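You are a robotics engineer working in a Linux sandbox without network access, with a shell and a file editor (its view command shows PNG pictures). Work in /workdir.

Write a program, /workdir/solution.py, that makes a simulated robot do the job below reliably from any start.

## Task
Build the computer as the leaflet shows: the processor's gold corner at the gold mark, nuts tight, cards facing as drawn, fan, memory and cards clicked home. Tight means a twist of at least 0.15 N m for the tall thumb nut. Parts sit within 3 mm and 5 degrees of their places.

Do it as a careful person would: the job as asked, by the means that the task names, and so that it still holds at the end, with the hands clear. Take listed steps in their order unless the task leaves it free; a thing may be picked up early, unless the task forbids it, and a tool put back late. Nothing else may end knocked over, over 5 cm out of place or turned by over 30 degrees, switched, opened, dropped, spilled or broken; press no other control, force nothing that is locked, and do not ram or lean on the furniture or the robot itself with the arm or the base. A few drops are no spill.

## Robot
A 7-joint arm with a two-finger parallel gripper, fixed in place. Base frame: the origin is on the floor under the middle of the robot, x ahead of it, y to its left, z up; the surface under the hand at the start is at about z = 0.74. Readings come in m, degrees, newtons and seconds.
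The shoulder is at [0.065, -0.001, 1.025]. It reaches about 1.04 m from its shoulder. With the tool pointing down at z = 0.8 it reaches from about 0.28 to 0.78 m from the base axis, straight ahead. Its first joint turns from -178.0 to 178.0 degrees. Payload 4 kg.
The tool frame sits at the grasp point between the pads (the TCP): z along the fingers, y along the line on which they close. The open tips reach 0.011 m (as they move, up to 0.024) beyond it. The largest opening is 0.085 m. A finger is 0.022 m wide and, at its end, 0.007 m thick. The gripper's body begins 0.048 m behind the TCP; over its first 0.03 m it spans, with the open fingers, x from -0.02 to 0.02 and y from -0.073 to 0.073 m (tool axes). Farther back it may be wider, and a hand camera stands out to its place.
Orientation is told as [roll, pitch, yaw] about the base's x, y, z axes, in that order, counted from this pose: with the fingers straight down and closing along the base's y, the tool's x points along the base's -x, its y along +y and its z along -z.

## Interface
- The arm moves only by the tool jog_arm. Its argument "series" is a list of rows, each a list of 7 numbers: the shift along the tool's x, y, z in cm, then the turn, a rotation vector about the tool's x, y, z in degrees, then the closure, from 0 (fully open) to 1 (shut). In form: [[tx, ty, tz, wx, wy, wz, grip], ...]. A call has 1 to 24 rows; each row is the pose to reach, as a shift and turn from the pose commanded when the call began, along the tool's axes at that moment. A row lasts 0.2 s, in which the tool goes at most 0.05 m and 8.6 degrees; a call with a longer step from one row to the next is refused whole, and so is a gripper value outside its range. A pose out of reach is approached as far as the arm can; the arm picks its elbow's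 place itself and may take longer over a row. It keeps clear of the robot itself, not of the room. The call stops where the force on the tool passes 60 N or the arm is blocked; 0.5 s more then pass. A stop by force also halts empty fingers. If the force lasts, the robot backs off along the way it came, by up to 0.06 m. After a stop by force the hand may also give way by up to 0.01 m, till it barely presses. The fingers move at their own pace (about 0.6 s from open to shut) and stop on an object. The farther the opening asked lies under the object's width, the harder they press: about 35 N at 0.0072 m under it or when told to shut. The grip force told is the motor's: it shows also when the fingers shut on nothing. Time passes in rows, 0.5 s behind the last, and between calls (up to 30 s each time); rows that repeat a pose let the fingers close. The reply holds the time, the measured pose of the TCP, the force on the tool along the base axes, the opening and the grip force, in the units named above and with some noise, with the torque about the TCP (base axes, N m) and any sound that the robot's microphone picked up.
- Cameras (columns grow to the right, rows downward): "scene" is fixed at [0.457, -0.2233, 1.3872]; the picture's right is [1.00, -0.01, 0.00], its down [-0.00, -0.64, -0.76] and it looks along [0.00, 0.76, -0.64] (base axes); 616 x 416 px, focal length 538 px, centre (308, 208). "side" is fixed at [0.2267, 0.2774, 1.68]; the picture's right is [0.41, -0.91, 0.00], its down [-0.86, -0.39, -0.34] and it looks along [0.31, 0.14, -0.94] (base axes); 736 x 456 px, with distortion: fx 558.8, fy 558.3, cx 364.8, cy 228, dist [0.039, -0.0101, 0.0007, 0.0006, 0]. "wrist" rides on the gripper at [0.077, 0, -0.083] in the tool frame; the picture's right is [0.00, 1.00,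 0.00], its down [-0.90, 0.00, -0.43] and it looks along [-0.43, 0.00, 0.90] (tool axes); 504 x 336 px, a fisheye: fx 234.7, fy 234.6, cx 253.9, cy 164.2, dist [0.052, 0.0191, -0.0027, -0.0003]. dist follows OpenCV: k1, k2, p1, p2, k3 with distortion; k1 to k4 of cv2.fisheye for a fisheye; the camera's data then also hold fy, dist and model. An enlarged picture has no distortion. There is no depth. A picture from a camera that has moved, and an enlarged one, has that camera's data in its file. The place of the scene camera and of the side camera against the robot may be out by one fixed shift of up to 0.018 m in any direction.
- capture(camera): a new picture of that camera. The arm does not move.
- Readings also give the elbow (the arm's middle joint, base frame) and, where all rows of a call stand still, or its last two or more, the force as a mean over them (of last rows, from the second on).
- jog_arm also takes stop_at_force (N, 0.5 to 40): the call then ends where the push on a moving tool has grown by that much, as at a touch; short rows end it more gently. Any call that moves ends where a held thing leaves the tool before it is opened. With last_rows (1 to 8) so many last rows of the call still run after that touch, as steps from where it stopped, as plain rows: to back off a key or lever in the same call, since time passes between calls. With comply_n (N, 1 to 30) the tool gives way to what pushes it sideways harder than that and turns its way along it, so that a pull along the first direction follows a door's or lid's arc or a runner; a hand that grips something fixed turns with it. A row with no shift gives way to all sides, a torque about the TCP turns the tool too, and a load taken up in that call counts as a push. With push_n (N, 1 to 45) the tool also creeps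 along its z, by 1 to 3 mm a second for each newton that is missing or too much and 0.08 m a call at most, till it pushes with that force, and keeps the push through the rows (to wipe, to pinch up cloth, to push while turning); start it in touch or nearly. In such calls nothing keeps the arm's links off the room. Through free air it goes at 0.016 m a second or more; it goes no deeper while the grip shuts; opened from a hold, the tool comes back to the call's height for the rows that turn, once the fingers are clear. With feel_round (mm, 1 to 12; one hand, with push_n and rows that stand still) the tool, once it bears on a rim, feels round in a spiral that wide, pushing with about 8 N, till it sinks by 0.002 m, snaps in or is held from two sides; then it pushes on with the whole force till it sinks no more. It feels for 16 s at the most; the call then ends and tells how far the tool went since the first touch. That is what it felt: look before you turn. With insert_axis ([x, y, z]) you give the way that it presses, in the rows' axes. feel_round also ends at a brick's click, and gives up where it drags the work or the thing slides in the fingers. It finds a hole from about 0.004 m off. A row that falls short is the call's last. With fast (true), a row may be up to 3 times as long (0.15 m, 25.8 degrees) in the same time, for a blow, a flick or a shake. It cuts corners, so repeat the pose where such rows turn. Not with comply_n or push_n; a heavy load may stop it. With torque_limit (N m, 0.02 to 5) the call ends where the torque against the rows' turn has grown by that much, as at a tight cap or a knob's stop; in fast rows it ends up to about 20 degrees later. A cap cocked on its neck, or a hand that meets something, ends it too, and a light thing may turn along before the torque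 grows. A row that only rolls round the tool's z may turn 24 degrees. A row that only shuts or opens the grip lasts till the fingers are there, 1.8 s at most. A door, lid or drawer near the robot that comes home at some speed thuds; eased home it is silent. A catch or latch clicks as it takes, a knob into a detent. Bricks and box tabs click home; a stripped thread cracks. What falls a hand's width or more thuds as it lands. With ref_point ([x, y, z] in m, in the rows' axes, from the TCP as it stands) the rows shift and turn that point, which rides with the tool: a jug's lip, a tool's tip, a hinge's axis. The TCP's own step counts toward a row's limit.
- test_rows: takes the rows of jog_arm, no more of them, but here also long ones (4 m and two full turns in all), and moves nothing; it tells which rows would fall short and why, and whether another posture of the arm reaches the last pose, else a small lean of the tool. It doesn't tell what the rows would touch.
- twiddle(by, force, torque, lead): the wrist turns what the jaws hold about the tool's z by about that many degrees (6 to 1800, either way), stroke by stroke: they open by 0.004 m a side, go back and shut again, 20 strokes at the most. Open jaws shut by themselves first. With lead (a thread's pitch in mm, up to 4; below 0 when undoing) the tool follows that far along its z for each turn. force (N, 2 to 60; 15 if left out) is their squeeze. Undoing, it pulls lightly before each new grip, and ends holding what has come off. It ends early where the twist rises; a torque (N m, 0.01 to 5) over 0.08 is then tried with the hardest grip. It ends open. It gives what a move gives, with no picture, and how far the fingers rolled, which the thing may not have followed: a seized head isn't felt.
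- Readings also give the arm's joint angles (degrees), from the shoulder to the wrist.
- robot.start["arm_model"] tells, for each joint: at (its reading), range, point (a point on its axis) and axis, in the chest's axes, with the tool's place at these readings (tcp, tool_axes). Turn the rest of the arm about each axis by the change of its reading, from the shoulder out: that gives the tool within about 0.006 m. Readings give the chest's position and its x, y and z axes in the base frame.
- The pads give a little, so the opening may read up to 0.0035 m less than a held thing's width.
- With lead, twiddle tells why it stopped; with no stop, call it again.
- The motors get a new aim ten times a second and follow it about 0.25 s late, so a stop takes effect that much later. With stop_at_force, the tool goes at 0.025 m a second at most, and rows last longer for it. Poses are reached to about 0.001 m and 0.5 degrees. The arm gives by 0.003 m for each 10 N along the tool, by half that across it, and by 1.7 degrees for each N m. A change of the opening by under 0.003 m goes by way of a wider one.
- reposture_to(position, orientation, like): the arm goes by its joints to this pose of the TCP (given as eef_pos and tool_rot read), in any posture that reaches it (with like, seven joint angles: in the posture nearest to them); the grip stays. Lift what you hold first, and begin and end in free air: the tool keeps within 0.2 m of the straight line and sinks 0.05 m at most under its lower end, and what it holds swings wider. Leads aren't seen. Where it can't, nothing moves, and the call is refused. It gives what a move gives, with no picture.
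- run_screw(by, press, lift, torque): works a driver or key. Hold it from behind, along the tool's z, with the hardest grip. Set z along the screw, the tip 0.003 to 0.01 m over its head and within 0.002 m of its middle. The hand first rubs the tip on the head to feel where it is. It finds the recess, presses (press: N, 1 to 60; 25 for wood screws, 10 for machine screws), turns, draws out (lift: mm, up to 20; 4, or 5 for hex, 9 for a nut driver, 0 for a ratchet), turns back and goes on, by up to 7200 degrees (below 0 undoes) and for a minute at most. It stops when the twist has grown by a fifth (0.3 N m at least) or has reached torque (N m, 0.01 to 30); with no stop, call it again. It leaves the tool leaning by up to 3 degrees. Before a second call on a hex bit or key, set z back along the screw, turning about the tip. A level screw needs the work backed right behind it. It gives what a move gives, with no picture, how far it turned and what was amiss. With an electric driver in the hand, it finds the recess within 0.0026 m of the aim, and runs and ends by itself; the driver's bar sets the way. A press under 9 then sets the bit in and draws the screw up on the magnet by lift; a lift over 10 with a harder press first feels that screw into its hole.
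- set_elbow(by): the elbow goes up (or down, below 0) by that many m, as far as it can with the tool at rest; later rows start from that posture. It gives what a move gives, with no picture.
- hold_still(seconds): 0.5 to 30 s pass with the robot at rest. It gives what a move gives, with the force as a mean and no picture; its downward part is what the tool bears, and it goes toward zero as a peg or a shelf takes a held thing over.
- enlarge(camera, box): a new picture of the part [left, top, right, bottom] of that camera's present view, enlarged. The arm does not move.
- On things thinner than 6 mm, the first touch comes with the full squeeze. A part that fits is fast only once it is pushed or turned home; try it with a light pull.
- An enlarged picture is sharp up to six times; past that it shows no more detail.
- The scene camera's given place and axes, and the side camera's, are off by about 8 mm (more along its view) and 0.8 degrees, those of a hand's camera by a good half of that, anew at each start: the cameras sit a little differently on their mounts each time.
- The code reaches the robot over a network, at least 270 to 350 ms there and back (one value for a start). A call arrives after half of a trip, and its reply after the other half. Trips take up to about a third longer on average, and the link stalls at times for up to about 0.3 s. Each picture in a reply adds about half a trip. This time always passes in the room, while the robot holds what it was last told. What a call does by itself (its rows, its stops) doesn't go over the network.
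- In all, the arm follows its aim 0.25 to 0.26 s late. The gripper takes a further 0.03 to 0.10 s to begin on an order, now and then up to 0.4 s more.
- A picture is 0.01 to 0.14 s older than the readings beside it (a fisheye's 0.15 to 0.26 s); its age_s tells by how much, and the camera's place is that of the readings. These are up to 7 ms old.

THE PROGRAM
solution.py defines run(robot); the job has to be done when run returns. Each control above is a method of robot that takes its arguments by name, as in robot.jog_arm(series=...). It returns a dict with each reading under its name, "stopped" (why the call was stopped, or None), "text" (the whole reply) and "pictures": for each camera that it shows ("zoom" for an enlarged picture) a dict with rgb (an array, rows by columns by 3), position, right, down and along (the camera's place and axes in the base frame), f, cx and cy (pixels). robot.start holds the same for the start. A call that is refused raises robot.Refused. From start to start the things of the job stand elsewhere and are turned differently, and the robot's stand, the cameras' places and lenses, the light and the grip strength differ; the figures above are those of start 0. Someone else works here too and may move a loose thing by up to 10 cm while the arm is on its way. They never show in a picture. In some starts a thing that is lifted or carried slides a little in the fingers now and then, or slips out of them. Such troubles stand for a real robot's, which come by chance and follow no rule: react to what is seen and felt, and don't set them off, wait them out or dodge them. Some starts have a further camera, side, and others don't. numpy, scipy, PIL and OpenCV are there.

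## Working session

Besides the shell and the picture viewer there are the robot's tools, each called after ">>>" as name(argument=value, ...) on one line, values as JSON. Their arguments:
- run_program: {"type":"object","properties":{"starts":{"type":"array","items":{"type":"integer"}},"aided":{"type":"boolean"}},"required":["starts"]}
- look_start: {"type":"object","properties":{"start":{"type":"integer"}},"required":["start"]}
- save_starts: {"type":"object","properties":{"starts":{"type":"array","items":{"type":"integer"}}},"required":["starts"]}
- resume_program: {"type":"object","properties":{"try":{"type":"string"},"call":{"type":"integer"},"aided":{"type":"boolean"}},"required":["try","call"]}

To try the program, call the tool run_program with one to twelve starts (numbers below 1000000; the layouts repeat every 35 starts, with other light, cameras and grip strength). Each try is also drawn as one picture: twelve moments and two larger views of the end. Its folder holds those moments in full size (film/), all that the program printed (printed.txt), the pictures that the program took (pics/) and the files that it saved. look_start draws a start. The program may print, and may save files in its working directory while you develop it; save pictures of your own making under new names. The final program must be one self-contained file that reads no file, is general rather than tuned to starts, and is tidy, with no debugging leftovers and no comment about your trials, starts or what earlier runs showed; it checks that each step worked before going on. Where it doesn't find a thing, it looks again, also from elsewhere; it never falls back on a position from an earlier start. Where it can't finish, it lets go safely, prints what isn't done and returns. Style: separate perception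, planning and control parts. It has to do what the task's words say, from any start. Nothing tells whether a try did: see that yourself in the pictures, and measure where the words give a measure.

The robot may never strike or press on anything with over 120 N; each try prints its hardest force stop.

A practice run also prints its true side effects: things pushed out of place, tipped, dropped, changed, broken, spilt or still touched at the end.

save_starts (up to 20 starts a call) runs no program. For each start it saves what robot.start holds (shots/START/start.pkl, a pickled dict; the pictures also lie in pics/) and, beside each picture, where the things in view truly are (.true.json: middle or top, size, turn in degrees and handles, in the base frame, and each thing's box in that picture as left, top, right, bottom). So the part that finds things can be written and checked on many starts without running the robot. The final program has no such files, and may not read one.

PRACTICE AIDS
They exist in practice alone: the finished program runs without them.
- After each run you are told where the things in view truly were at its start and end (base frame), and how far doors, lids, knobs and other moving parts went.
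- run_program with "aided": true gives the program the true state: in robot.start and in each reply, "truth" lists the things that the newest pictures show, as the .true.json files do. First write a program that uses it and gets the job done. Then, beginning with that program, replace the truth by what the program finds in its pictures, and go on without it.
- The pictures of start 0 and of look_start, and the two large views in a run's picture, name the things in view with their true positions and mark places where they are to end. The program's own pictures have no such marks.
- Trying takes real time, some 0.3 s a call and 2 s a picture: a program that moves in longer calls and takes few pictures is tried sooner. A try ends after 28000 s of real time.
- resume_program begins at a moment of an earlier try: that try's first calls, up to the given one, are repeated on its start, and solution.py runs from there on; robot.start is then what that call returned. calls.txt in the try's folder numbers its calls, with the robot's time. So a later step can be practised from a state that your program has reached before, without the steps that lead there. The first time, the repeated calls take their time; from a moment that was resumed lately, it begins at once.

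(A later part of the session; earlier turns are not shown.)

View /workdir/v/a.png

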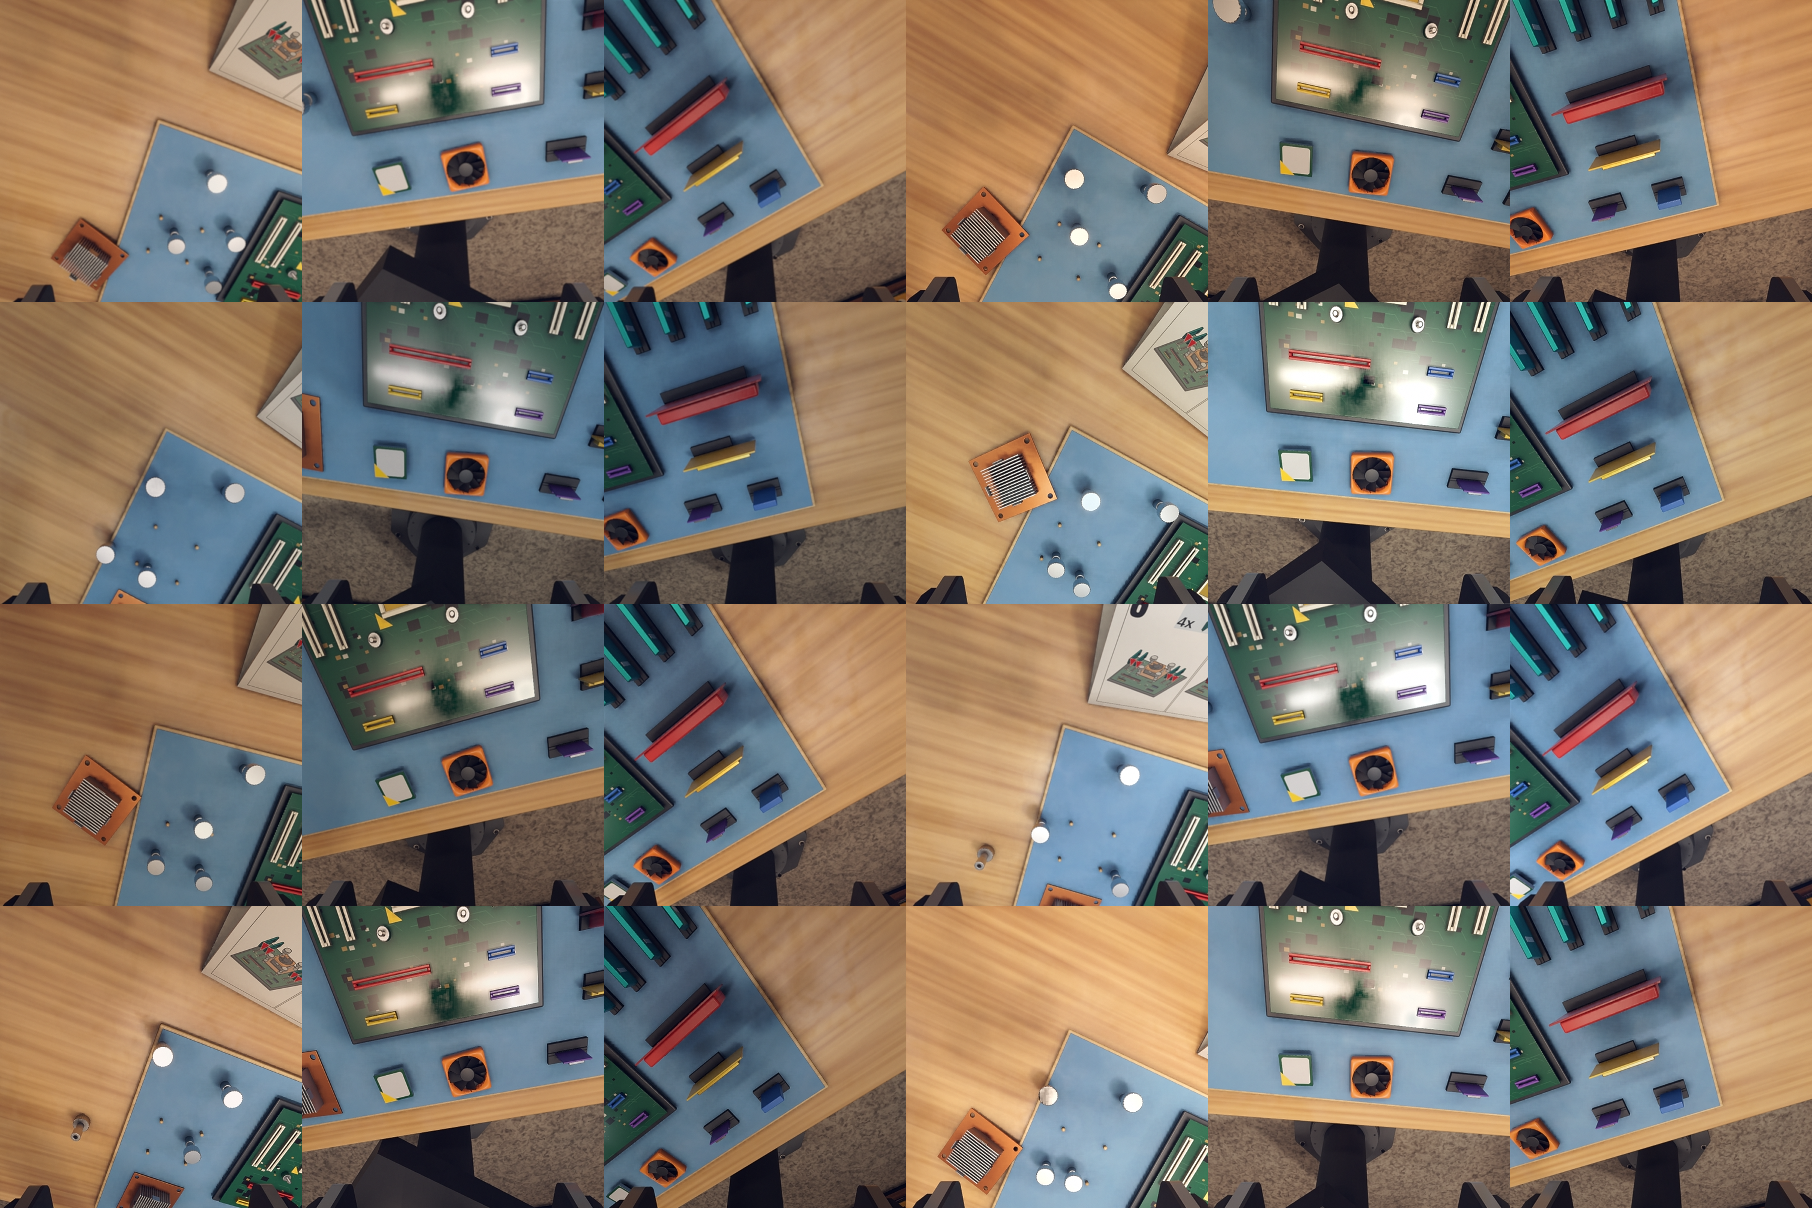

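```bash
cd /workdir; ls; ls src dev runs; wc -l src/*.py; cat src/a_geometry.py src/b_kit.py
```

```text
__pycache__
dev
mont.py
pics
runs
shots
solution.py
src
start0
v
dev:
__pycache__
arm.py
ba.py
cal0.npy
data.py
dims.py
ex.py
geo.py
he0.npy
lay.py
m0.py
parts.py
show.py
sink0.npy
t1.py
t2.py
t3.py
t4.py
t5.py

runs:
003_start0
004_start0
005_start0
006_start0
007_start0
008_start0
009_start0
010_start0
011_start0
012_start0
013_start0
014_start0
015_start0
016_start0
017_start10
017_start11
017_start26
017_start3
018_start36
018_start40
018_start42
018_start51
018_start58
018_start59
018_start64
018_start68

src:
__pycache__
a_geometry.py
b_kit.py
c_fit.py
d1_board.py
e_plan.py
f_arm.py
  165 src/a_geometry.py
   69 src/b_kit.py
  115 src/c_fit.py
   85 src/d1_board.py
   93 src/e_plan.py
   83 src/f_arm.py
  610 total
"""Builds the computer that the leaflet shows.

Lengths are in mm and angles in degrees. Poses are 4 x 4 matrices in the
robot's base frame. The file has five parts: geometry, the kit's shapes,
perception, planning and control; the job itself is at the end.
"""
from dataclasses import dataclass, field

import cv2
import numpy as np
from scipy.optimize import least_squares
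from scipy.spatial.transform import Rotation


class Setback(Exception):
    """A step did not work as expected; it may be tried again."""


# ---------------------------------------------------------------- geometry

UP = np.array([0., 0., 1.])


def unit(v):
    return v / (np.linalg.norm(v, axis=-1, keepdims=True) + 1e-12)


def wrap(angle, period=360):
    return (angle + period / 2) % period - period / 2


def frame(place=(0, 0, 0), axes=np.eye(3)):
    pose = np.eye(4)
    pose[:3, :3], pose[:3, 3] = axes, place
    return pose


def shift(x=0., y=0., z=0.):
    return frame((x, y, z))


def nudge(step):
    """The pose of a shift and a rotation vector; the inverse of gap."""
    return frame(step[:3], Rotation.from_rotvec(step[3:6], degrees=True).as_matrix())


def turn(axis, angle):
    return nudge([0, 0, 0, *(angle * np.eye(3)['xyz'.index(axis)])])


def inv(pose):
    return frame(-pose[:3, :3].T @ pose[:3, 3], pose[:3, :3].T)


def apply(pose, points):
    return np.asarray(points, float) @ pose[:3, :3].T + pose[:3, 3]


def gap(a, b):
    """Shift and rotation vector from pose a to pose b, in the axes of a."""
    d = inv(a) @ b
    return np.r_[d[:3, 3], Rotation.from_matrix(d[:3, :3]).as_rotvec(degrees=True)]


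def raised(pose, height):
    return shift(z=height) @ pose


def yaw_of(pose):
    return np.degrees(np.arctan2(pose[1, 0], pose[0, 0]))


def tilt_of(pose):
    return np.degrees(np.arccos(np.clip(pose[2, 2], -1, 1)))


def apart(a, b):
    """Level distance between two poses."""
    return np.linalg.norm(a[:2, 3] - b[:2, 3])


class Solid:
    """A convex prism along z, with the edges that a camera can make out.

    edges names them: t(op), b(ottom), s(ides). The sides of a smooth solid
    show only as its outline; rounding is the radius of the edges.
    """

    def __init__(self, outline, z0, z1, edges='tbs', smooth=False, rounding=0., hides=True):
        here = np.array(outline, float)
        count, there = len(here), np.roll(here, -1, 0)
        way = unit(there - here)
        side, up = np.c_[way[:, 1], -way[:, 0], np.zeros(count)], np.tile(UP, (count, 1))
        low, high = np.c_[here, np.full(count, z0)], np.c_[here, np.full(count, z1)]
        kinds = {'t': (high, np.roll(high, -1, 0), up, side, True),
                 'b': (low, np.roll(low, -1, 0), -up, side, True),
                 's': (low, high, side, np.roll(side, 1, 0), not smooth)}
        self.edges = [(*kinds[k][:4], np.full(count, kinds[k][4]), np.full(count, rounding * kinds[k][4]))
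                      for k in edges]
        self.normals = np.r_[side, [UP, -UP]]
        self.levels = np.r_[(side * low).sum(1), z1, -z0]
        self.corners, self.hides = np.r_[low, high], hides

    def blocks(self, eye, points, grown=-.05):
        """Which points the solid hides from the eye."""
        room = self.levels + grown - self.normals @ eye
        rate = (points - eye) @ self.normals.T
        reach = room / np.where(rate == 0, 1e-12, rate)
        enter, leave = np.where(rate < 0, reach, 0).max(1), np.where(rate >= 0, reach, 1).min(1)
        return np.maximum(enter, 0) < np.minimum(leave, 1)

    def distance(self, points):
        """A lower bound of the distance to each point; negative inside."""
        return (points @ self.normals.T - self.levels).max(-1)


def box(x0, x1, y0, y1, z0, z1, **options):
    x0, x1, y0, y1 = *sorted((x0, x1)), *sorted((y0, y1))
    return Solid([(x0, y0), (x1, y0), (x1, y1), (x0, y1)], z0, z1, **options)


def slab(x, y, length, width, z0, z1, **options):
    return box(x - length / 2, x + length / 2, y - width / 2, y + width / 2, z0, z1, **options)


def cylinder(x, y, radius, z0, z1, facets=32, **options):
    a = np.arange(facets) * 2 * np.pi / facets
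    return Solid(np.c_[x + radius * np.cos(a), y + radius * np.sin(a)], z0, z1, smooth=True, **options)


def ring(x, y, radius, z, facets=24):
    return cylinder(x, y, radius, z - .1, z, facets, edges='t', hides=False)


class Shape:
    """Solids together, with their edges cut into sample points."""

    def __init__(self, solids, step=1.):
        self.solids = solids
        start, end, face1, face2, sharp, rounding = (
            np.concatenate(column) for column in zip(*(e for s in solids for e in s.edges)))
        counts = np.maximum(1, np.linalg.norm(end - start, axis=1) // step).astype(int)
        edge = np.repeat(np.arange(len(counts)), counts)
        share = np.concatenate([(np.arange(n) + .5) / n for n in counts])
        self.points = start[edge] + (end - start)[edge] * share[:, None]
        self.ways = unit(end - start)[edge]
        self.face1, self.face2 = face1[edge], face2[edge]
        self.sharp, self.rounding = sharp[edge], rounding[edge]
        self.corners = np.concatenate([s.corners for s in solids])
        self.middle = (self.corners.min(0) + self.corners.max(0)) / 2
        self.radius = np.linalg.norm(self.corners - self.middle, axis=1).max()

    def seen_from(self, eye):
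        """The edge points that show from there, their directions, and which are outline."""
        sight = eye - self.points
        front1, front2 = (self.face1 * sight).sum(1) > 0, (self.face2 * sight).sum(1) > 0
        shown = (front1 != front2) | (front1 & front2 & self.sharp)
        for solid in self.solids:
            if solid.hides:
                shown[shown] = ~solid.blocks(eye, self.points[shown])
        outline, ways = (front1 != front2)[shown], self.ways[shown]
        corner, across = (self.face1 + self.face2)[shown], unit(np.cross(ways, sight[shown]))
        across *= np.sign((across * corner).sum(1))[:, None]
        bulge = np.where(outline[:, None], across, unit(corner)) - corner
        return self.points[shown] + self.rounding[shown, None] * bulge, ways, outline
from a_geometry import *
#>>

# --------------------------------------------------------- the kit's shapes
# The board's frame lies under its middle, x along the card slots and y towards the socket.
# A part's frame lies in the middle of its top (the heat sink's: of its plate), a card's front is -y.

CORNERS = ((-1, -1), (1, -1), (1, 1), (-1, 1))
BOARD_TOP, SLOT_TOP, STUD_TOP = 18.2, 24.5, 37.
SOCKET = shift(0, 32)
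STUDS = [SOCKET @ shift(36 * i, 36 * j) for i, j in CORNERS]
SLOTS = {  # colour: (x, y, length in x, length in y) of each slot, and its paint
    'white': ([(x, 32, 7.85, 70.4) for x in (-66, -90, 66, 90)], (190, 185, 165)),
    'red': ([(-40, -38, 76.3, 7.85)], (150, 25, 35)),
    'yellow': ([(-62, -72, 32.4, 7.85)], (170, 135, 30)),
    'blue': ([(66, -38, 24.3, 7.85)], (30, 70, 140)),
    'purple': ([(66, -72, 28.3, 7.85)], (80, 40, 120))}
BOARD = Shape([slab(0, 32, 46.7, 46.7, BOARD_TOP, 22.9, edges='t'),
               *(slab(*slot, BOARD_TOP, SLOT_TOP, edges='t') for slots, _ in SLOTS.values() for slot in slots),
               slab(0, 0, 199.6, 175.6, 16.6, BOARD_TOP, edges='t'),
               slab(0, 0, 214.8, 189.8, 0, 10, edges='', rounding=1.5)], step=2.)


@dataclass(eq=False)
class Kind:
    """A kind of part."""
    name: str
    shape: Shape
    symmetry: float  # the least turn about z after which its outline is the same


def card(length, thickness, height, *fronts, rounding=0.):
    return Shape([slab(0, 0, length, thickness, -height, 0, rounding=rounding),
                  *(box(x0, x1, y, -thickness / 2, z0, z1, rounding=r) for x0, x1, y, z0, z1, r in fronts)])


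PROCESSOR = Kind('processor', Shape([slab(0, 0, 37.4, 37.4, -6.1, 0, rounding=.5)]), 90)
SINK = Kind('heat sink', Shape([slab(0, 0, 85.5, 85.5, -3, 0), slab(0, 0, 49.6, 50, 0, 24, edges='t'),
                                *(ring(36 * i, 36 * j, 3.4, 0, 16) for i, j in CORNERS)], step=1.5), 90)
NUT = Kind('thumb nut', Shape([cylinder(0, 0, 11.1, -11.8, 0), cylinder(0, 0, 4.9, -28, -11.8, edges='s'),
                               cylinder(0, 0, 6.1, -42.7, -28)]), 0)
FAN = Kind('fan', Shape([slab(0, 0, 50.1, 50.1, -15, 0, rounding=2.2), ring(0, 0, 22.9, -.4, 48),
                         ring(0, 0, 8.9, -.4)]), 90)
MEMORY = Kind('memory module', card(67.7, 6, 25.5, rounding=.9), 180)
BLUE = Kind('blue flash drive', card(28, 8, 38.1, rounding=.9), 180)
RED = Kind('red graphics card', card(109.7, 1.6, 52, (-45.9, 49.9, -11.8, -52, -2.2, 1.8)), 360)
PURPLE = Kind('purple radio card', card(29.8, 1.6, 32, (-8, 8, -4.8, -15, -3.1, .5), (-13, 13, -4.8, -32, -17.5, 0)), 360)
YELLOW = Kind('yellow sound card', card(79.8, 1.6, 40, (-25.8, 33.2, -4.8, -21.7, -2.4, .3),
                                        (-34.5, 34.5, -6.8, -39.2, -26.7, 0)), 360)

# The hand, in the tool's frame.
FLIP = frame(axes=np.diag([-1., 1., -1.]))
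WIDEST = 85.3


def tip_depth(opening):
    """How far the finger tips reach beyond the tool's point."""
    return np.interp(opening, [0, 8.6, 21, 34, 42, 51, 68, 85], [24.3, 24.6, 24.4, 23.5, 22.6, 20.9, 17.1, 11.1])


def hand_solids(opening, camera=False):
    tip, half = tip_depth(opening), opening / 2
    solids = [box(-38, 38, -45, 45, -260, -75), box(-20, 20, -73, 73, -80, -48)]
    for side in (-1, 1):
        solids += [box(-11, 11, side * half, side * (half + 7.5), tip - 38, tip),
                   box(-9, 9, side * half, side * (half + 13), tip - 38, tip - 6),
                   box(-15, 15, side * half, side * (half + 25), tip - 45, tip - 28),
                   box(-20, 20, side * (half - 8), side * (half / 2 + 46), -60, tip - 45)]
    return solids + [box(30, 97, -22, 22, -125, -70)] * camera
```

```bash
cd /workdir; cat src/c_fit.py src/d1_board.py
```

```text
from a_geometry import *
#>>

# -------------------------------------------------------------- perception

class View:
    """A picture with its camera. told is the camera's pose as reported, pose the corrected one."""

    def __init__(self, picture):
        self.rgb, self.model = picture['rgb'], picture.get('model')
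        self.size = np.array(self.rgb.shape[1::-1])
        self.focal = np.array([picture['f'], picture.get('fy', picture['f'])])
        self.centre = np.array([picture['cx'], picture['cy']]) - .5
        self.lens = np.array(picture.get('dist', ()))
        left, _, right = np.linalg.svd(np.array([picture[k] for k in ('right', 'down', 'along')]).T)
        self.told = self.pose = frame(1000 * np.array(picture['position']), left @ right)
        self.smooth = cv2.GaussianBlur(self.rgb.astype('f4'), (0, 0), .7)
        self.tool, self.screens = None, []

    def pixels(self, points):
        """Where points given in the camera's frame show."""
        if self.model == 'fisheye':
            angle = np.arctan2(np.linalg.norm(points[..., :2], axis=-1, keepdims=True), points[..., 2:])
            angle = np.minimum(angle, 1.5)
            flat = unit(points[..., :2]) * angle * np.polyval([*self.lens[::-1], 1], angle ** 2)
        else:
            flat = points[..., :2] / np.maximum(points[..., 2:], 1)
            if self.lens.size:
                flat = flat * np.polyval([*self.lens[1::-1], 1], np.minimum((flat ** 2).sum(-1, keepdims=True), 1))
        return flat * self.focal + self.centre

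    def project(self, points):
        return self.pixels(apply(inv(self.pose), points))

    def shows(self, points, margin=2):
        """Which points lie in the picture and are not behind a screen, such as a finger."""
        pixels = self.project(points)
        clear = ((pixels > margin) & (pixels < self.size - 1 - margin)).all(-1)
        for pose, solids in self.screens:
            back = inv(pose)
            for solid in solids:
                clear[clear] = ~solid.blocks(apply(back, self.pose[:3, 3]), apply(back, points[clear]), .7)
        return clear

    def sample(self, pixels, image=None):
        pixels = pixels.astype('f4')
        return cv2.remap(self.smooth if image is None else image, pixels[..., 0], pixels[..., 1],
                         cv2.INTER_CUBIC if image is None else cv2.INTER_LINEAR, borderMode=cv2.BORDER_REPLICATE)

    def edges(self, shape, pose, margin=2):
        """The shape's edge points in view: own coordinates, pixels, normals, and which are outline."""
        points, ways, outline = shape.seen_from(apply(inv(pose), self.pose[:3, 3]))
        keep = self.shows(apply(pose, points), margin)
        points, ways = points[keep], ways[keep]
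        pixels = self.project(apply(pose, points))
        along = unit(self.project(apply(pose, points + .1 * ways)) - pixels)
        return points, pixels, along[:, ::-1] * [-1, 1], outline[keep]


def match_edges(view, shape, pose, reach):
    """Pairs each edge point of the shape with the picture's edge within reach pixels of it."""
    points, pixels, normals, outline = view.edges(shape, pose, reach + 3)
    if not len(points):
        return points, pixels, normals, np.zeros(0)
    offsets, along = np.arange(-reach - 1, reach + 1.01, .5), normals[:, ::-1] * [1, -1]
    line = pixels[:, None] + offsets[:, None] * normals[:, None]
    profile = sum(view.sample(line + k * along[:, None]) for k in (-1.5, 0, 1.5)) / 3
    slope = np.linalg.norm(profile[:, 2:] - profile[:, :-2], axis=2)
    before, peak, after, offsets = slope[:, :-2], slope[:, 1:-1], slope[:, 2:], offsets[2:-2]
    merit = np.where((peak > before) & (peak >= after) & (peak > 3),
                     np.sqrt(peak) * np.exp(-.5 * (offsets / (.6 * reach)) ** 2), 0)
    best = np.arange(len(points)), merit.argmax(1)
    before, peak, after = before[best], peak[best], after[best]
    offset = offsets[best[1]] + .25 * (before - after) / np.minimum(before - 2 * peak + after, -1e-6)
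    weight = (merit[best] > 0) * np.minimum(peak, 20) / 20 * np.where(outline, 1, .5)
    return points, pixels + (offset * (weight > 0))[:, None] * normals, normals, weight


def adjust(views, shape, pose, freedom, mount_freedom=None, reaches=(12, 8, 6, 4, 3, 2)):
    """Moves the shape, and if asked the camera on its mount, till its edges lie on those in the views.

    The freedoms tell how far each of the six coordinates is expected to be out. Returns the
    pose, the camera's correction and the share of edge points that found an edge to lie on.
    """
    freedom = np.r_[freedom, () if mount_freedom is None else mount_freedom]
    stiffness, change = np.diag(1 / (freedom + 1e-4) ** 2), np.zeros(len(freedom))
    cameras, support = [view.pose for view in views], 0.

    def place(x):
        if mount_freedom is not None:
            for view, camera in zip(views, cameras):
                view.pose = camera @ nudge(x[6:])
        return pose @ nudge(x[:6])

    def misses(x):
        at = place(x)
        return np.concatenate([((view.project(apply(at, points)) - found) * normals).sum(1)
                               for view, (points, found, normals, _) in zip(views, pairs)])

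    for reach in reaches:
        at = place(change)
        pairs = [match_edges(view, shape, at, reach) for view in views]
        strength, miss = np.concatenate([p[3] for p in pairs]), misses(change)
        if len(miss) < 20:
            support = 0.
            break
        slopes = np.stack([(misses(change + d) - miss) / .01 for d in .01 * np.eye(len(change))], 1)
        step = np.zeros(len(change))
        for k in range(8):
            weight = strength / (1 + ((miss + slopes @ step) / max(.5, .5 * reach * .7 ** k)) ** 2)
            step = -np.linalg.solve(slopes.T @ (slopes * weight[:, None]) + stiffness,
                                    slopes.T @ (weight * miss) + stiffness @ change)
        change += step
        support = np.mean((strength > 0) & (abs(miss + slopes @ step) < 1.2))
    return place(change), nudge(np.r_[change[6:], np.zeros(6)]), support
from c_fit import *
from b_kit import *
#>>

def opponent(rgb):
    """Log brightness and two colour differences, in which light and colour cast are mere offsets."""
    log = np.log(rgb.astype('f4') + 20)
    return np.stack([log.mean(-1), 1.5 * (log[..., 0] - log[..., 1]), 1.5 * (log[..., 1] - log[..., 2])], -1)


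def board_pattern():
    """The board from above at 1 mm a pixel, with zero mean."""
    x, y = np.meshgrid(*[np.arange(-150, 151)] * 2)
    paint = np.tile(np.float32((20, 65, 45)), (*x.shape, 1))
    patches = [(slot, colour) for slots, colour in SLOTS.values() for slot in slots]
    patches += [((0, 32, 47, 47), SLOTS['white'][1]), ((0, 32, 38, 38), SLOTS['yellow'][1])]
    for (x0, y0, length, width), colour in patches:
        paint[(abs(x - x0) < length / 2) & (abs(y - y0) < width / 2)] = colour
    pattern, inside = opponent(cv2.GaussianBlur(paint, (0, 0), 2.5)), (abs(x) < 103) & (abs(y) < 88)
    return (pattern - pattern[inside].mean(0)) * inside[..., None]


def spot_board(view, around, span, yaws, grain):
    """Correlates the board's pattern with the picture laid flat. Returns the score and the board's pose."""
    steps = np.arange(-span - 150, span + 150, grain)
    x, y = np.meshgrid(around[0] + steps, around[1] + steps)
    pixels = view.project(np.stack([x, y, np.full(x.shape, around[2] + SLOT_TOP - 2)], -1))
    flat = opponent(view.sample(pixels, cv2.GaussianBlur(view.smooth, (0, 0), 1)))
    window, size, pattern = (int(190 / grain) | 1,) * 2, int(300 / grain) | 1, board_pattern()
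    contrast = window[0] * np.sqrt((cv2.blur(flat ** 2, window) - cv2.blur(flat, window) ** 2).sum(-1).clip(0) + .03)
    inner, best = np.s_[size // 2:-(size // 2), size // 2:-(size // 2)], (-1., None)
    for yaw in yaws:
        warp = cv2.getRotationMatrix2D((150, 150), -float(yaw), 1 / grain) + [0, 0, size // 2 - 150]
        template = cv2.warpAffine(pattern, warp, (size, size))
        score = cv2.matchTemplate(flat, template / np.linalg.norm(template), cv2.TM_CCORR) / contrast[inner]
        at = np.unravel_index(score.argmax(), score.shape)
        if score[at] > best[0]:
            best = score[at], shift(x[inner][at], y[inner][at], around[2]) @ turn('z', yaw)
    return best


def calibrate(views, board):
    """The board's pose and the correction of the camera's reported pose, from views at several angles."""
    corners, seen = np.array([(90 * i, 70 * j, SLOT_TOP) for i, j in CORNERS]), []
    for view in views:
        pose = spot_board(view, board[:3, 3], 30, yaw_of(board) + np.arange(-5, 6), 1.5)[1]
        pose, _, support = adjust([view], BOARD, pose, (5, 5, 10, 2, 2, 2), reaches=(10, 8, 6, 4, 3))
        if support > .6:
            seen.append((view, view.project(apply(pose, corners))))
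    if len(seen) < 4:
        raise Setback('the board is not clear in enough views')

    def misses(x):
        points = apply(board @ nudge([*x[:3], 0, 0, x[3]]), corners)
        return np.r_[np.ravel([view.pixels(apply(inv(view.told @ nudge(x[4:])), points)) - pixels
                               for view, pixels in seen]), .02 * x[4:]]

    x = least_squares(misses, np.zeros(10), loss='soft_l1').x
    for view, _ in seen:
        view.pose = view.told @ nudge(x[4:])
    board, more, support = adjust([view for view, _ in seen], BOARD, board @ nudge([*x[:3], 0, 0, x[3]]),
                                  (2, 2, 2, 0, 0, 1), (2, 2, 2, 1, 1, 1), (4, 3, 2, 2))
    if support < .7:
        raise Setback('the views of the board disagree')
    return board, nudge(x[4:]) @ more


class Eye:
    """The wrist camera."""

    def __init__(self, robot, arm):
        self.robot, self.arm = robot, arm
        self.whole = View(robot.capture(camera='wrist')['pictures']['wrist'])
        self.mount, self.correction = inv(arm.pose) @ self.whole.told, np.eye(4)

    def look(self, target, radius):
        """An enlarged picture of what lies within the radius of the target."""
        local = apply(inv(self.arm.pose @ self.mount @ self.correction), target)
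        half = np.clip(self.whole.focal[0] * np.arctan(radius / np.linalg.norm(local)), 42, 160)
        centre = np.clip(self.whole.pixels(local), half, self.whole.size - half)
        corners = [int(c) for c in (*(centre - half), *(centre + half))]
        view = View(self.robot.enlarge(camera='wrist', box=corners)['pictures']['zoom'])
        view.pose, view.tool = view.told @ self.correction, view.told @ inv(self.mount)
        view.screens = [(view.tool, hand_solids(self.arm.opening))]
        return view
```

```bash
cd /workdir; cat src/e_plan.py src/f_arm.py; cat solution.py; cat dev/data.py dev/lay.py mont.py
```

```text
from b_kit import *
#>>

# ---------------------------------------------------------------- planning

def tool_pose(place, yaw, lean=(0., 0.)):
    """The tool pointing down, turned by yaw, then leaned by a level rotation vector."""
    return shift(*place) @ nudge([0, 0, 0, *lean, 0]) @ turn('z', yaw) @ FLIP


def yaw_and_lean(tool):
    back = -tool[:3, 2]
    lean = unit(np.cross(UP, back))[:2] * np.degrees(np.arccos(np.clip(back[2], -1, 1)))
    return yaw_of(nudge([0, 0, 0, *-lean, 0]) @ tool @ FLIP), lean


class Reach:
    """What the arm can reach with its elbow up, from the robot's own account of its joints."""

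    def __init__(self, start):
        model = start['arm_model']
        joints = 1000 * (np.array(model['point']) + start['chest position'])
        self.shoulder = np.r_[joints[0, :2], joints[1, 2]]
        self.upper, self.fore = np.linalg.norm(joints[3] - joints[1]), np.linalg.norm(joints[5] - joints[3])
        self.hand = np.linalg.norm(1000 * (np.array(model['tcp']) - model['point'][5]))

    def wrist(self, tool):
        return apply(tool, [0, 0, -self.hand]) - self.shoulder

    def azimuth(self, tool):
        return float(np.degrees(np.arctan2(*self.wrist(tool)[1::-1])))

    def roll(self, tool):
        """About what the last joint reads at this pose."""
        return float(wrap(180 - self.azimuth(tool) + yaw_and_lean(tool)[0]))

    def allows(self, tool):
        wrist = self.wrist(tool)
        span, out = np.linalg.norm(wrist), np.linalg.norm(wrist[:2])
        if not (290 < span < self.upper + self.fore - 14 and out > 200 and abs(self.roll(tool)) < 150):
            return False
        pitch = np.arctan2(wrist[2], out) - np.arccos((span ** 2 + self.fore ** 2 - self.upper ** 2)
                                                      / (2 * span * self.fore))
        forearm = np.r_[wrist[:2] / out * np.cos(pitch), np.sin(pitch)]
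        return bool(forearm @ tool[:3, 2] > np.cos(np.radians(108)))

    def outward(self, place):
        return np.r_[unit(place[:2] - self.shoulder[:2]), 0]

    def leaned(self, tool, pivot=None):
        """The pose, leaned about the pivot as little as brings the wrist within reach."""
        pivot = tool[:3, 3] if pivot is None else pivot
        axis = np.cross(self.outward(pivot), UP)
        for angle in range(0, 50, 2):
            pose = shift(*pivot) @ nudge([0, 0, 0, *(angle * axis)]) @ shift(*-pivot) @ tool
            if np.linalg.norm(self.wrist(pose)) < self.upper + self.fore - 16:
                break
        return pose

    def facing(self, place, roll, lean=(0., 0.)):
        """The tool at this place, turned so that the last joint reads about roll."""
        return tool_pose(place, roll - 180 + self.azimuth(tool_pose(place, 0, lean)), lean)

    def tidy(self, tool):
        """A pose at the same place that is well within the last joint's range."""
        return self.facing(tool[:3, 3], np.clip(self.roll(tool), -130, 130), yaw_and_lean(tool)[1])

    def line(self, start, goal, roll, step):
        """Poses from start to goal that turn the way the last joint allows, and its reading at the goal."""
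        (yaw, lean), (goal_yaw, goal_lean) = yaw_and_lean(start), yaw_and_lean(goal)
        swing = wrap(self.azimuth(goal) - self.azimuth(start))
        spin = wrap(goal_yaw - yaw)
        spin += 360 * round((self.roll(goal) - (roll + spin - swing)) / 360)
        way = goal[:3, 3] - start[:3, 3]
        count = int(max(np.linalg.norm(way) / step, np.hypot(spin, 1.3 * np.linalg.norm(goal_lean - lean)) / 7.5)) + 1
        return [tool_pose(start[:3, 3] + share * way, yaw + share * spin, lean + share * (goal_lean - lean))
                for share in np.arange(1, count + 1) / count], roll + spin - swing


def lowest(tool, opening):
    """The height of the hand's lowest point."""
    return min(apply(tool, solid.corners)[:, 2].min() for solid in hand_solids(opening, camera=True))


def viewpoint(reach, mount, target, distance, roll, clear_of, slant=0., aside=0.):
    """A pose from which the camera sees the target past the open fingers, with the hand above clear_of."""
    sight = apply(frame(axes=mount[:3, :3]), [0, -np.sin(np.radians(12)), np.cos(np.radians(12))])
    while True:
        tool = reach.facing(target, roll) @ turn('y', slant) @ shift(*-(mount[:3, 3] + distance * sight + [0, aside, 0]))
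        tool = reach.leaned(tool, target)
        if lowest(tool, WIDEST) >= clear_of:
            return tool
        distance += 10
from e_plan import *
#>>

# ----------------------------------------------------------------- control

class Arm:
    """Moves the tool along poses given in the base frame."""

    def __init__(self, robot):
        self.robot = robot
        self.reach = Reach(robot.start)
        self._read(robot.start)
        self.aim, self.doubt = self.pose, 1.
        self.closure = float(np.clip(1 - self.opening / WIDEST, 0, 1))

    def _read(self, reply):
        self.reply, self.joints = reply, np.array(reply['joint angles'])
        axes = Rotation.from_euler('xyz', reply['tool_rot'], degrees=True).as_matrix()
        self.pose = frame(1000 * np.array(reply['eef_pos']), axes) @ FLIP
        self.opening, self.squeeze = 1000 * reply['opening'], reply['gripper_force']
        self.force = np.array(reply.get('mean force', reply['force']))

    def command(self, name, **arguments):
        """Runs one of the robot's own routines; returns why it stopped, if it did."""
        self._read(getattr(self.robot, name)(**arguments))
        self.aim, self.doubt = self.pose, 1.
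        return self.reply['stopped']

    def jog(self, poses, opening=None, at_rest=True, **options):
        """One call with a row for each pose; returns why it stopped, if it did.

        Rows count from the commanded pose, which the robot doesn't tell. The aim is an
        estimate of it, drawn towards the measured pose whenever the arm is at rest.
        """
        if opening is not None:
            self.closure = float(np.clip(1 - opening / WIDEST, 0, 1))
        rows = [[*(step[:3] / 10).tolist(), *step[3:].tolist(), self.closure]
                for step in (gap(self.aim, pose) for pose in poses)]
        self._read(self.robot.jog_arm(series=rows, **options))
        off = gap(poses[-1], self.pose)
        self.doubt += .02 + ((10 * np.linalg.norm(rows[-1][:3]) + 3 * np.linalg.norm(rows[-1][3:6])) / 100) ** 2
        if self.reply['stopped'] or 'push_n' in options or at_rest and abs(off).max() > 3:
            self.aim, self.doubt = self.pose, 1.
        elif at_rest and np.linalg.norm(self.force) < 6:
            share = self.doubt / (self.doubt + 1)
            self.aim, self.doubt = poses[-1] @ nudge(share * off), share
        else:
            self.aim = poses[-1]
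        return self.reply['stopped']

    def follow(self, goals, opening=None, step=40., **options):
        """Goes through the goals on straight lines; returns why it stopped, if it did."""
        poses, at, roll = [], self.aim, self.joints[6]
        for goal in goals:
            line, roll = self.reach.line(at, goal, roll, step)
            poses, at = poses + line, goal
        poses += [at] * (2 if step > 10 else 1 if step > 2 else 0)
        while poses:
            count = min(24, len(poses))
            while np.linalg.norm(gap(self.aim, poses[count - 1])[3:]) > 165:
                count -= 1
            stopped = self.jog(poses[:count], opening, count == len(poses), **options)
            if stopped:
                return stopped
            poses = poses[count:]
        return None

    def move(self, *goals, opening=None, step=40., **options):
        """Like follow, where the way should be free."""
        stopped = self.follow(goals, opening, step, **options)
        if stopped:
            raise Setback(f'the arm stopped on its way ({stopped[:90]})')

    def grip(self, opening):
        self.jog([self.aim], opening)

    def straighten(self):
        """Brings the elbow up over the line from the shoulder to the hand."""
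        if self.joints[1] < 0 or abs(self.joints[2]) > 40:
            goal = self.reach.tidy(self.pose)
            self.command('reposture_to', position=(goal[:3, 3] / 1000).tolist(),
                         orientation=Rotation.from_matrix((goal @ FLIP)[:3, :3]).as_euler('xyz', degrees=True).tolist(),
                         like=[self.reach.azimuth(goal), 25., 0., 80., 0., 75., self.reach.roll(goal)])
import sys,time,pickle; sys.path[:0]=['/workdir/src','/workdir/dev']
from d1_board import *
from f_arm import *
import lay,os
np.set_printoptions(precision=2,suppress=True,linewidth=200)
def run(robot):
    t0=time.time(); n=int(os.getcwd().split('start')[-1])%35; shots=[]
    class R:
        def __getattr__(s,k): return getattr(robot,k)
        def enlarge(s,**k): r=robot.enlarge(**k); s.last=r['pictures']['zoom']; return r
    rb=R(); a=Arm(rb); eye=Eye(rb,a)
    def look(tag,p,r):
        v=eye.look(p,r); shots.append(dict(rb.last,tag=tag,tool=v.tool,opening=a.opening,target=p)); return v
    sc,B=spot_board(View(robot.start['pictures']['scene']),(0,0,750),750,range(-180,180,4),4); a.straighten(); print(a.joints)
    def vp(p,d,roll,slant=0,side=0,clear=95):
        T=viewpoint(a.reach,eye.mount,p,d,roll,B[2,3]+clear,slant,side); s=a.follow([T],WIDEST)
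        if s or not a.reach.allows(T): print('vp',s,a.reach.allows(T),a.joints)
    c=apply(B,[0,0,22]); vp(c,300,130); v=look('first',c,170); s2,B=spot_board(v,B[:3,3],70,yaw_of(B)+np.arange(-8,9,2),3); c=apply(B,[0,0,22]); V=[v]
    for d,roll,slant,side in((230,100,10,100),(190,60,-25,0),(230,0,10,-100),(150,-40,0,0),(230,-85,-20,100),(190,-125,15,-60)):
        vp(c,d,roll,slant,side,75); V.append(look('cal',c,125))
    B,eye.correction=calibrate(V,B); print(round(sc,2),round(s2,2),gap(np.eye(4),B),gap(np.eye(4),eye.correction),a.reply['time_s'],round(time.time()-t0))
    for x,y in((-270,70),(-270,-120),(0,-150),(220,-120),(220,60),(0,130)):
        p=apply(B,[x,y,10]); vp(p,340,0,-8); look('survey',p,165)
    rng=np.random.default_rng(n); mem=0
    for t in lay.things(n):
        if t['name']=='main board': continue
        if t['name']=='memory module':
            mem+=1
            if mem!=n%4+1: continue
        p=1000*np.array(t['centre'])+[*rng.uniform(-6,6,2),0]; rad=500*np.linalg.norm(t['size'])+18
        for roll in ((-45,45) if a.joints[6]<0 else (45,-45)): vp(p,180,roll); look(t['name'],p,rad)
    pickle.dump(dict(shots=shots,B=B,HE=eye.correction,mount=eye.mount),open('data.pkl','wb')); print(a.joints,a.reply['time_s'],round(time.time()-t0))
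import sys,time,pickle,glob,re; sys.path[:0]=['/workdir','/workdir/src','/workdir/dev']
from d1_board import *
from mont import mont
import lay
np.set_printoptions(precision=2,suppress=True,linewidth=200)
def load(run):
    D=pickle.load(open(f'/workdir/runs/{run}/data.pkl','rb')); V=[]
    for s in D['shots']:
        v=View(s); v.tag=s['tag']; v.pose=v.told@D['HE']; v.tool=s['tool']; v.target=s['target']; v.screens=[(v.tool,hand_solids(s['opening']))]; V.append(v)
    return V,D
def draw(v,shape,T,sc=1.5,col=(0,255,255),im=None):
    if im is None: im=cv2.resize(v.rgb[...,::-1],None,fx=sc,fy=sc,interpolation=cv2.INTER_CUBIC)
    if shape is not None:
      for u in v.edges(shape,T)[1]:
        u=(u+.5)*sc-.5; cv2.circle(im,(int(u[0]*16),int(u[1]*16)),12,col,-1,cv2.LINE_AA,4)
    return im
import json,glob,numpy as np
def things(i):
    T={}
    for f in sorted(glob.glob(f'/workdir/shots/{i}/pics/*.true.json')):
        for t in json.load(open(f))['things']: T[(t['name'],tuple(t['centre']))]=t
    return list(T.values())
if __name__=='__main__':
  for i in range(35):
    T=things(i); b=[t for t in T if t['name']=='main board'][0]; c=np.array(b['centre'][:2]); a=np.radians(b['yaw']); R=np.array([[np.cos(a),-np.sin(a)],[np.sin(a),np.cos(a)]])
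    r=lambda t: int(1000*np.hypot(t['centre'][0]-.062,t['centre'][1]))
    loc=lambda t: tuple((1000*R.T@(np.array(t['centre'][:2])-c)).round().astype(int).tolist())
    s=[t for t in T if t['name']=='heat sink']
    print(i,r(b),'sink',[(r(t),loc(t),t['tilt'],t['foot_top_z'][0]) for t in s],'nuts',[(r(t),*loc(t))+((t['tilt'],) if t['tilt'] else ()) for t in T if 'nut' in t['name']],'mem',max(r(t) for t in T if 'mem' in t['name']),'min',min(r(t) for t in T))
import sys, cv2, numpy as np
def mont(files, out, cols=2, scale=1.0):
    ims=[cv2.imread(f) if isinstance(f,str) else f for f in files]
    ims=[cv2.resize(i,None,fx=scale,fy=scale,interpolation=cv2.INTER_AREA if scale<1 else cv2.INTER_CUBIC) for i in ims]
    h=max(i.shape[0] for i in ims); w=max(i.shape[1] for i in ims)
    rows=(len(ims)+cols-1)//cols
    M=np.zeros((rows*h,cols*w,3),np.uint8)
    for k,i in enumerate(ims): M[k//cols*h:k//cols*h+i.shape[0],k%cols*w:k%cols*w+i.shape[1]]=i
    cv2.imwrite(out,M)
if __name__=='__main__':
    mont(sys.argv[4:],sys.argv[1],int(sys.argv[2]),float(sys.argv[3]))
```

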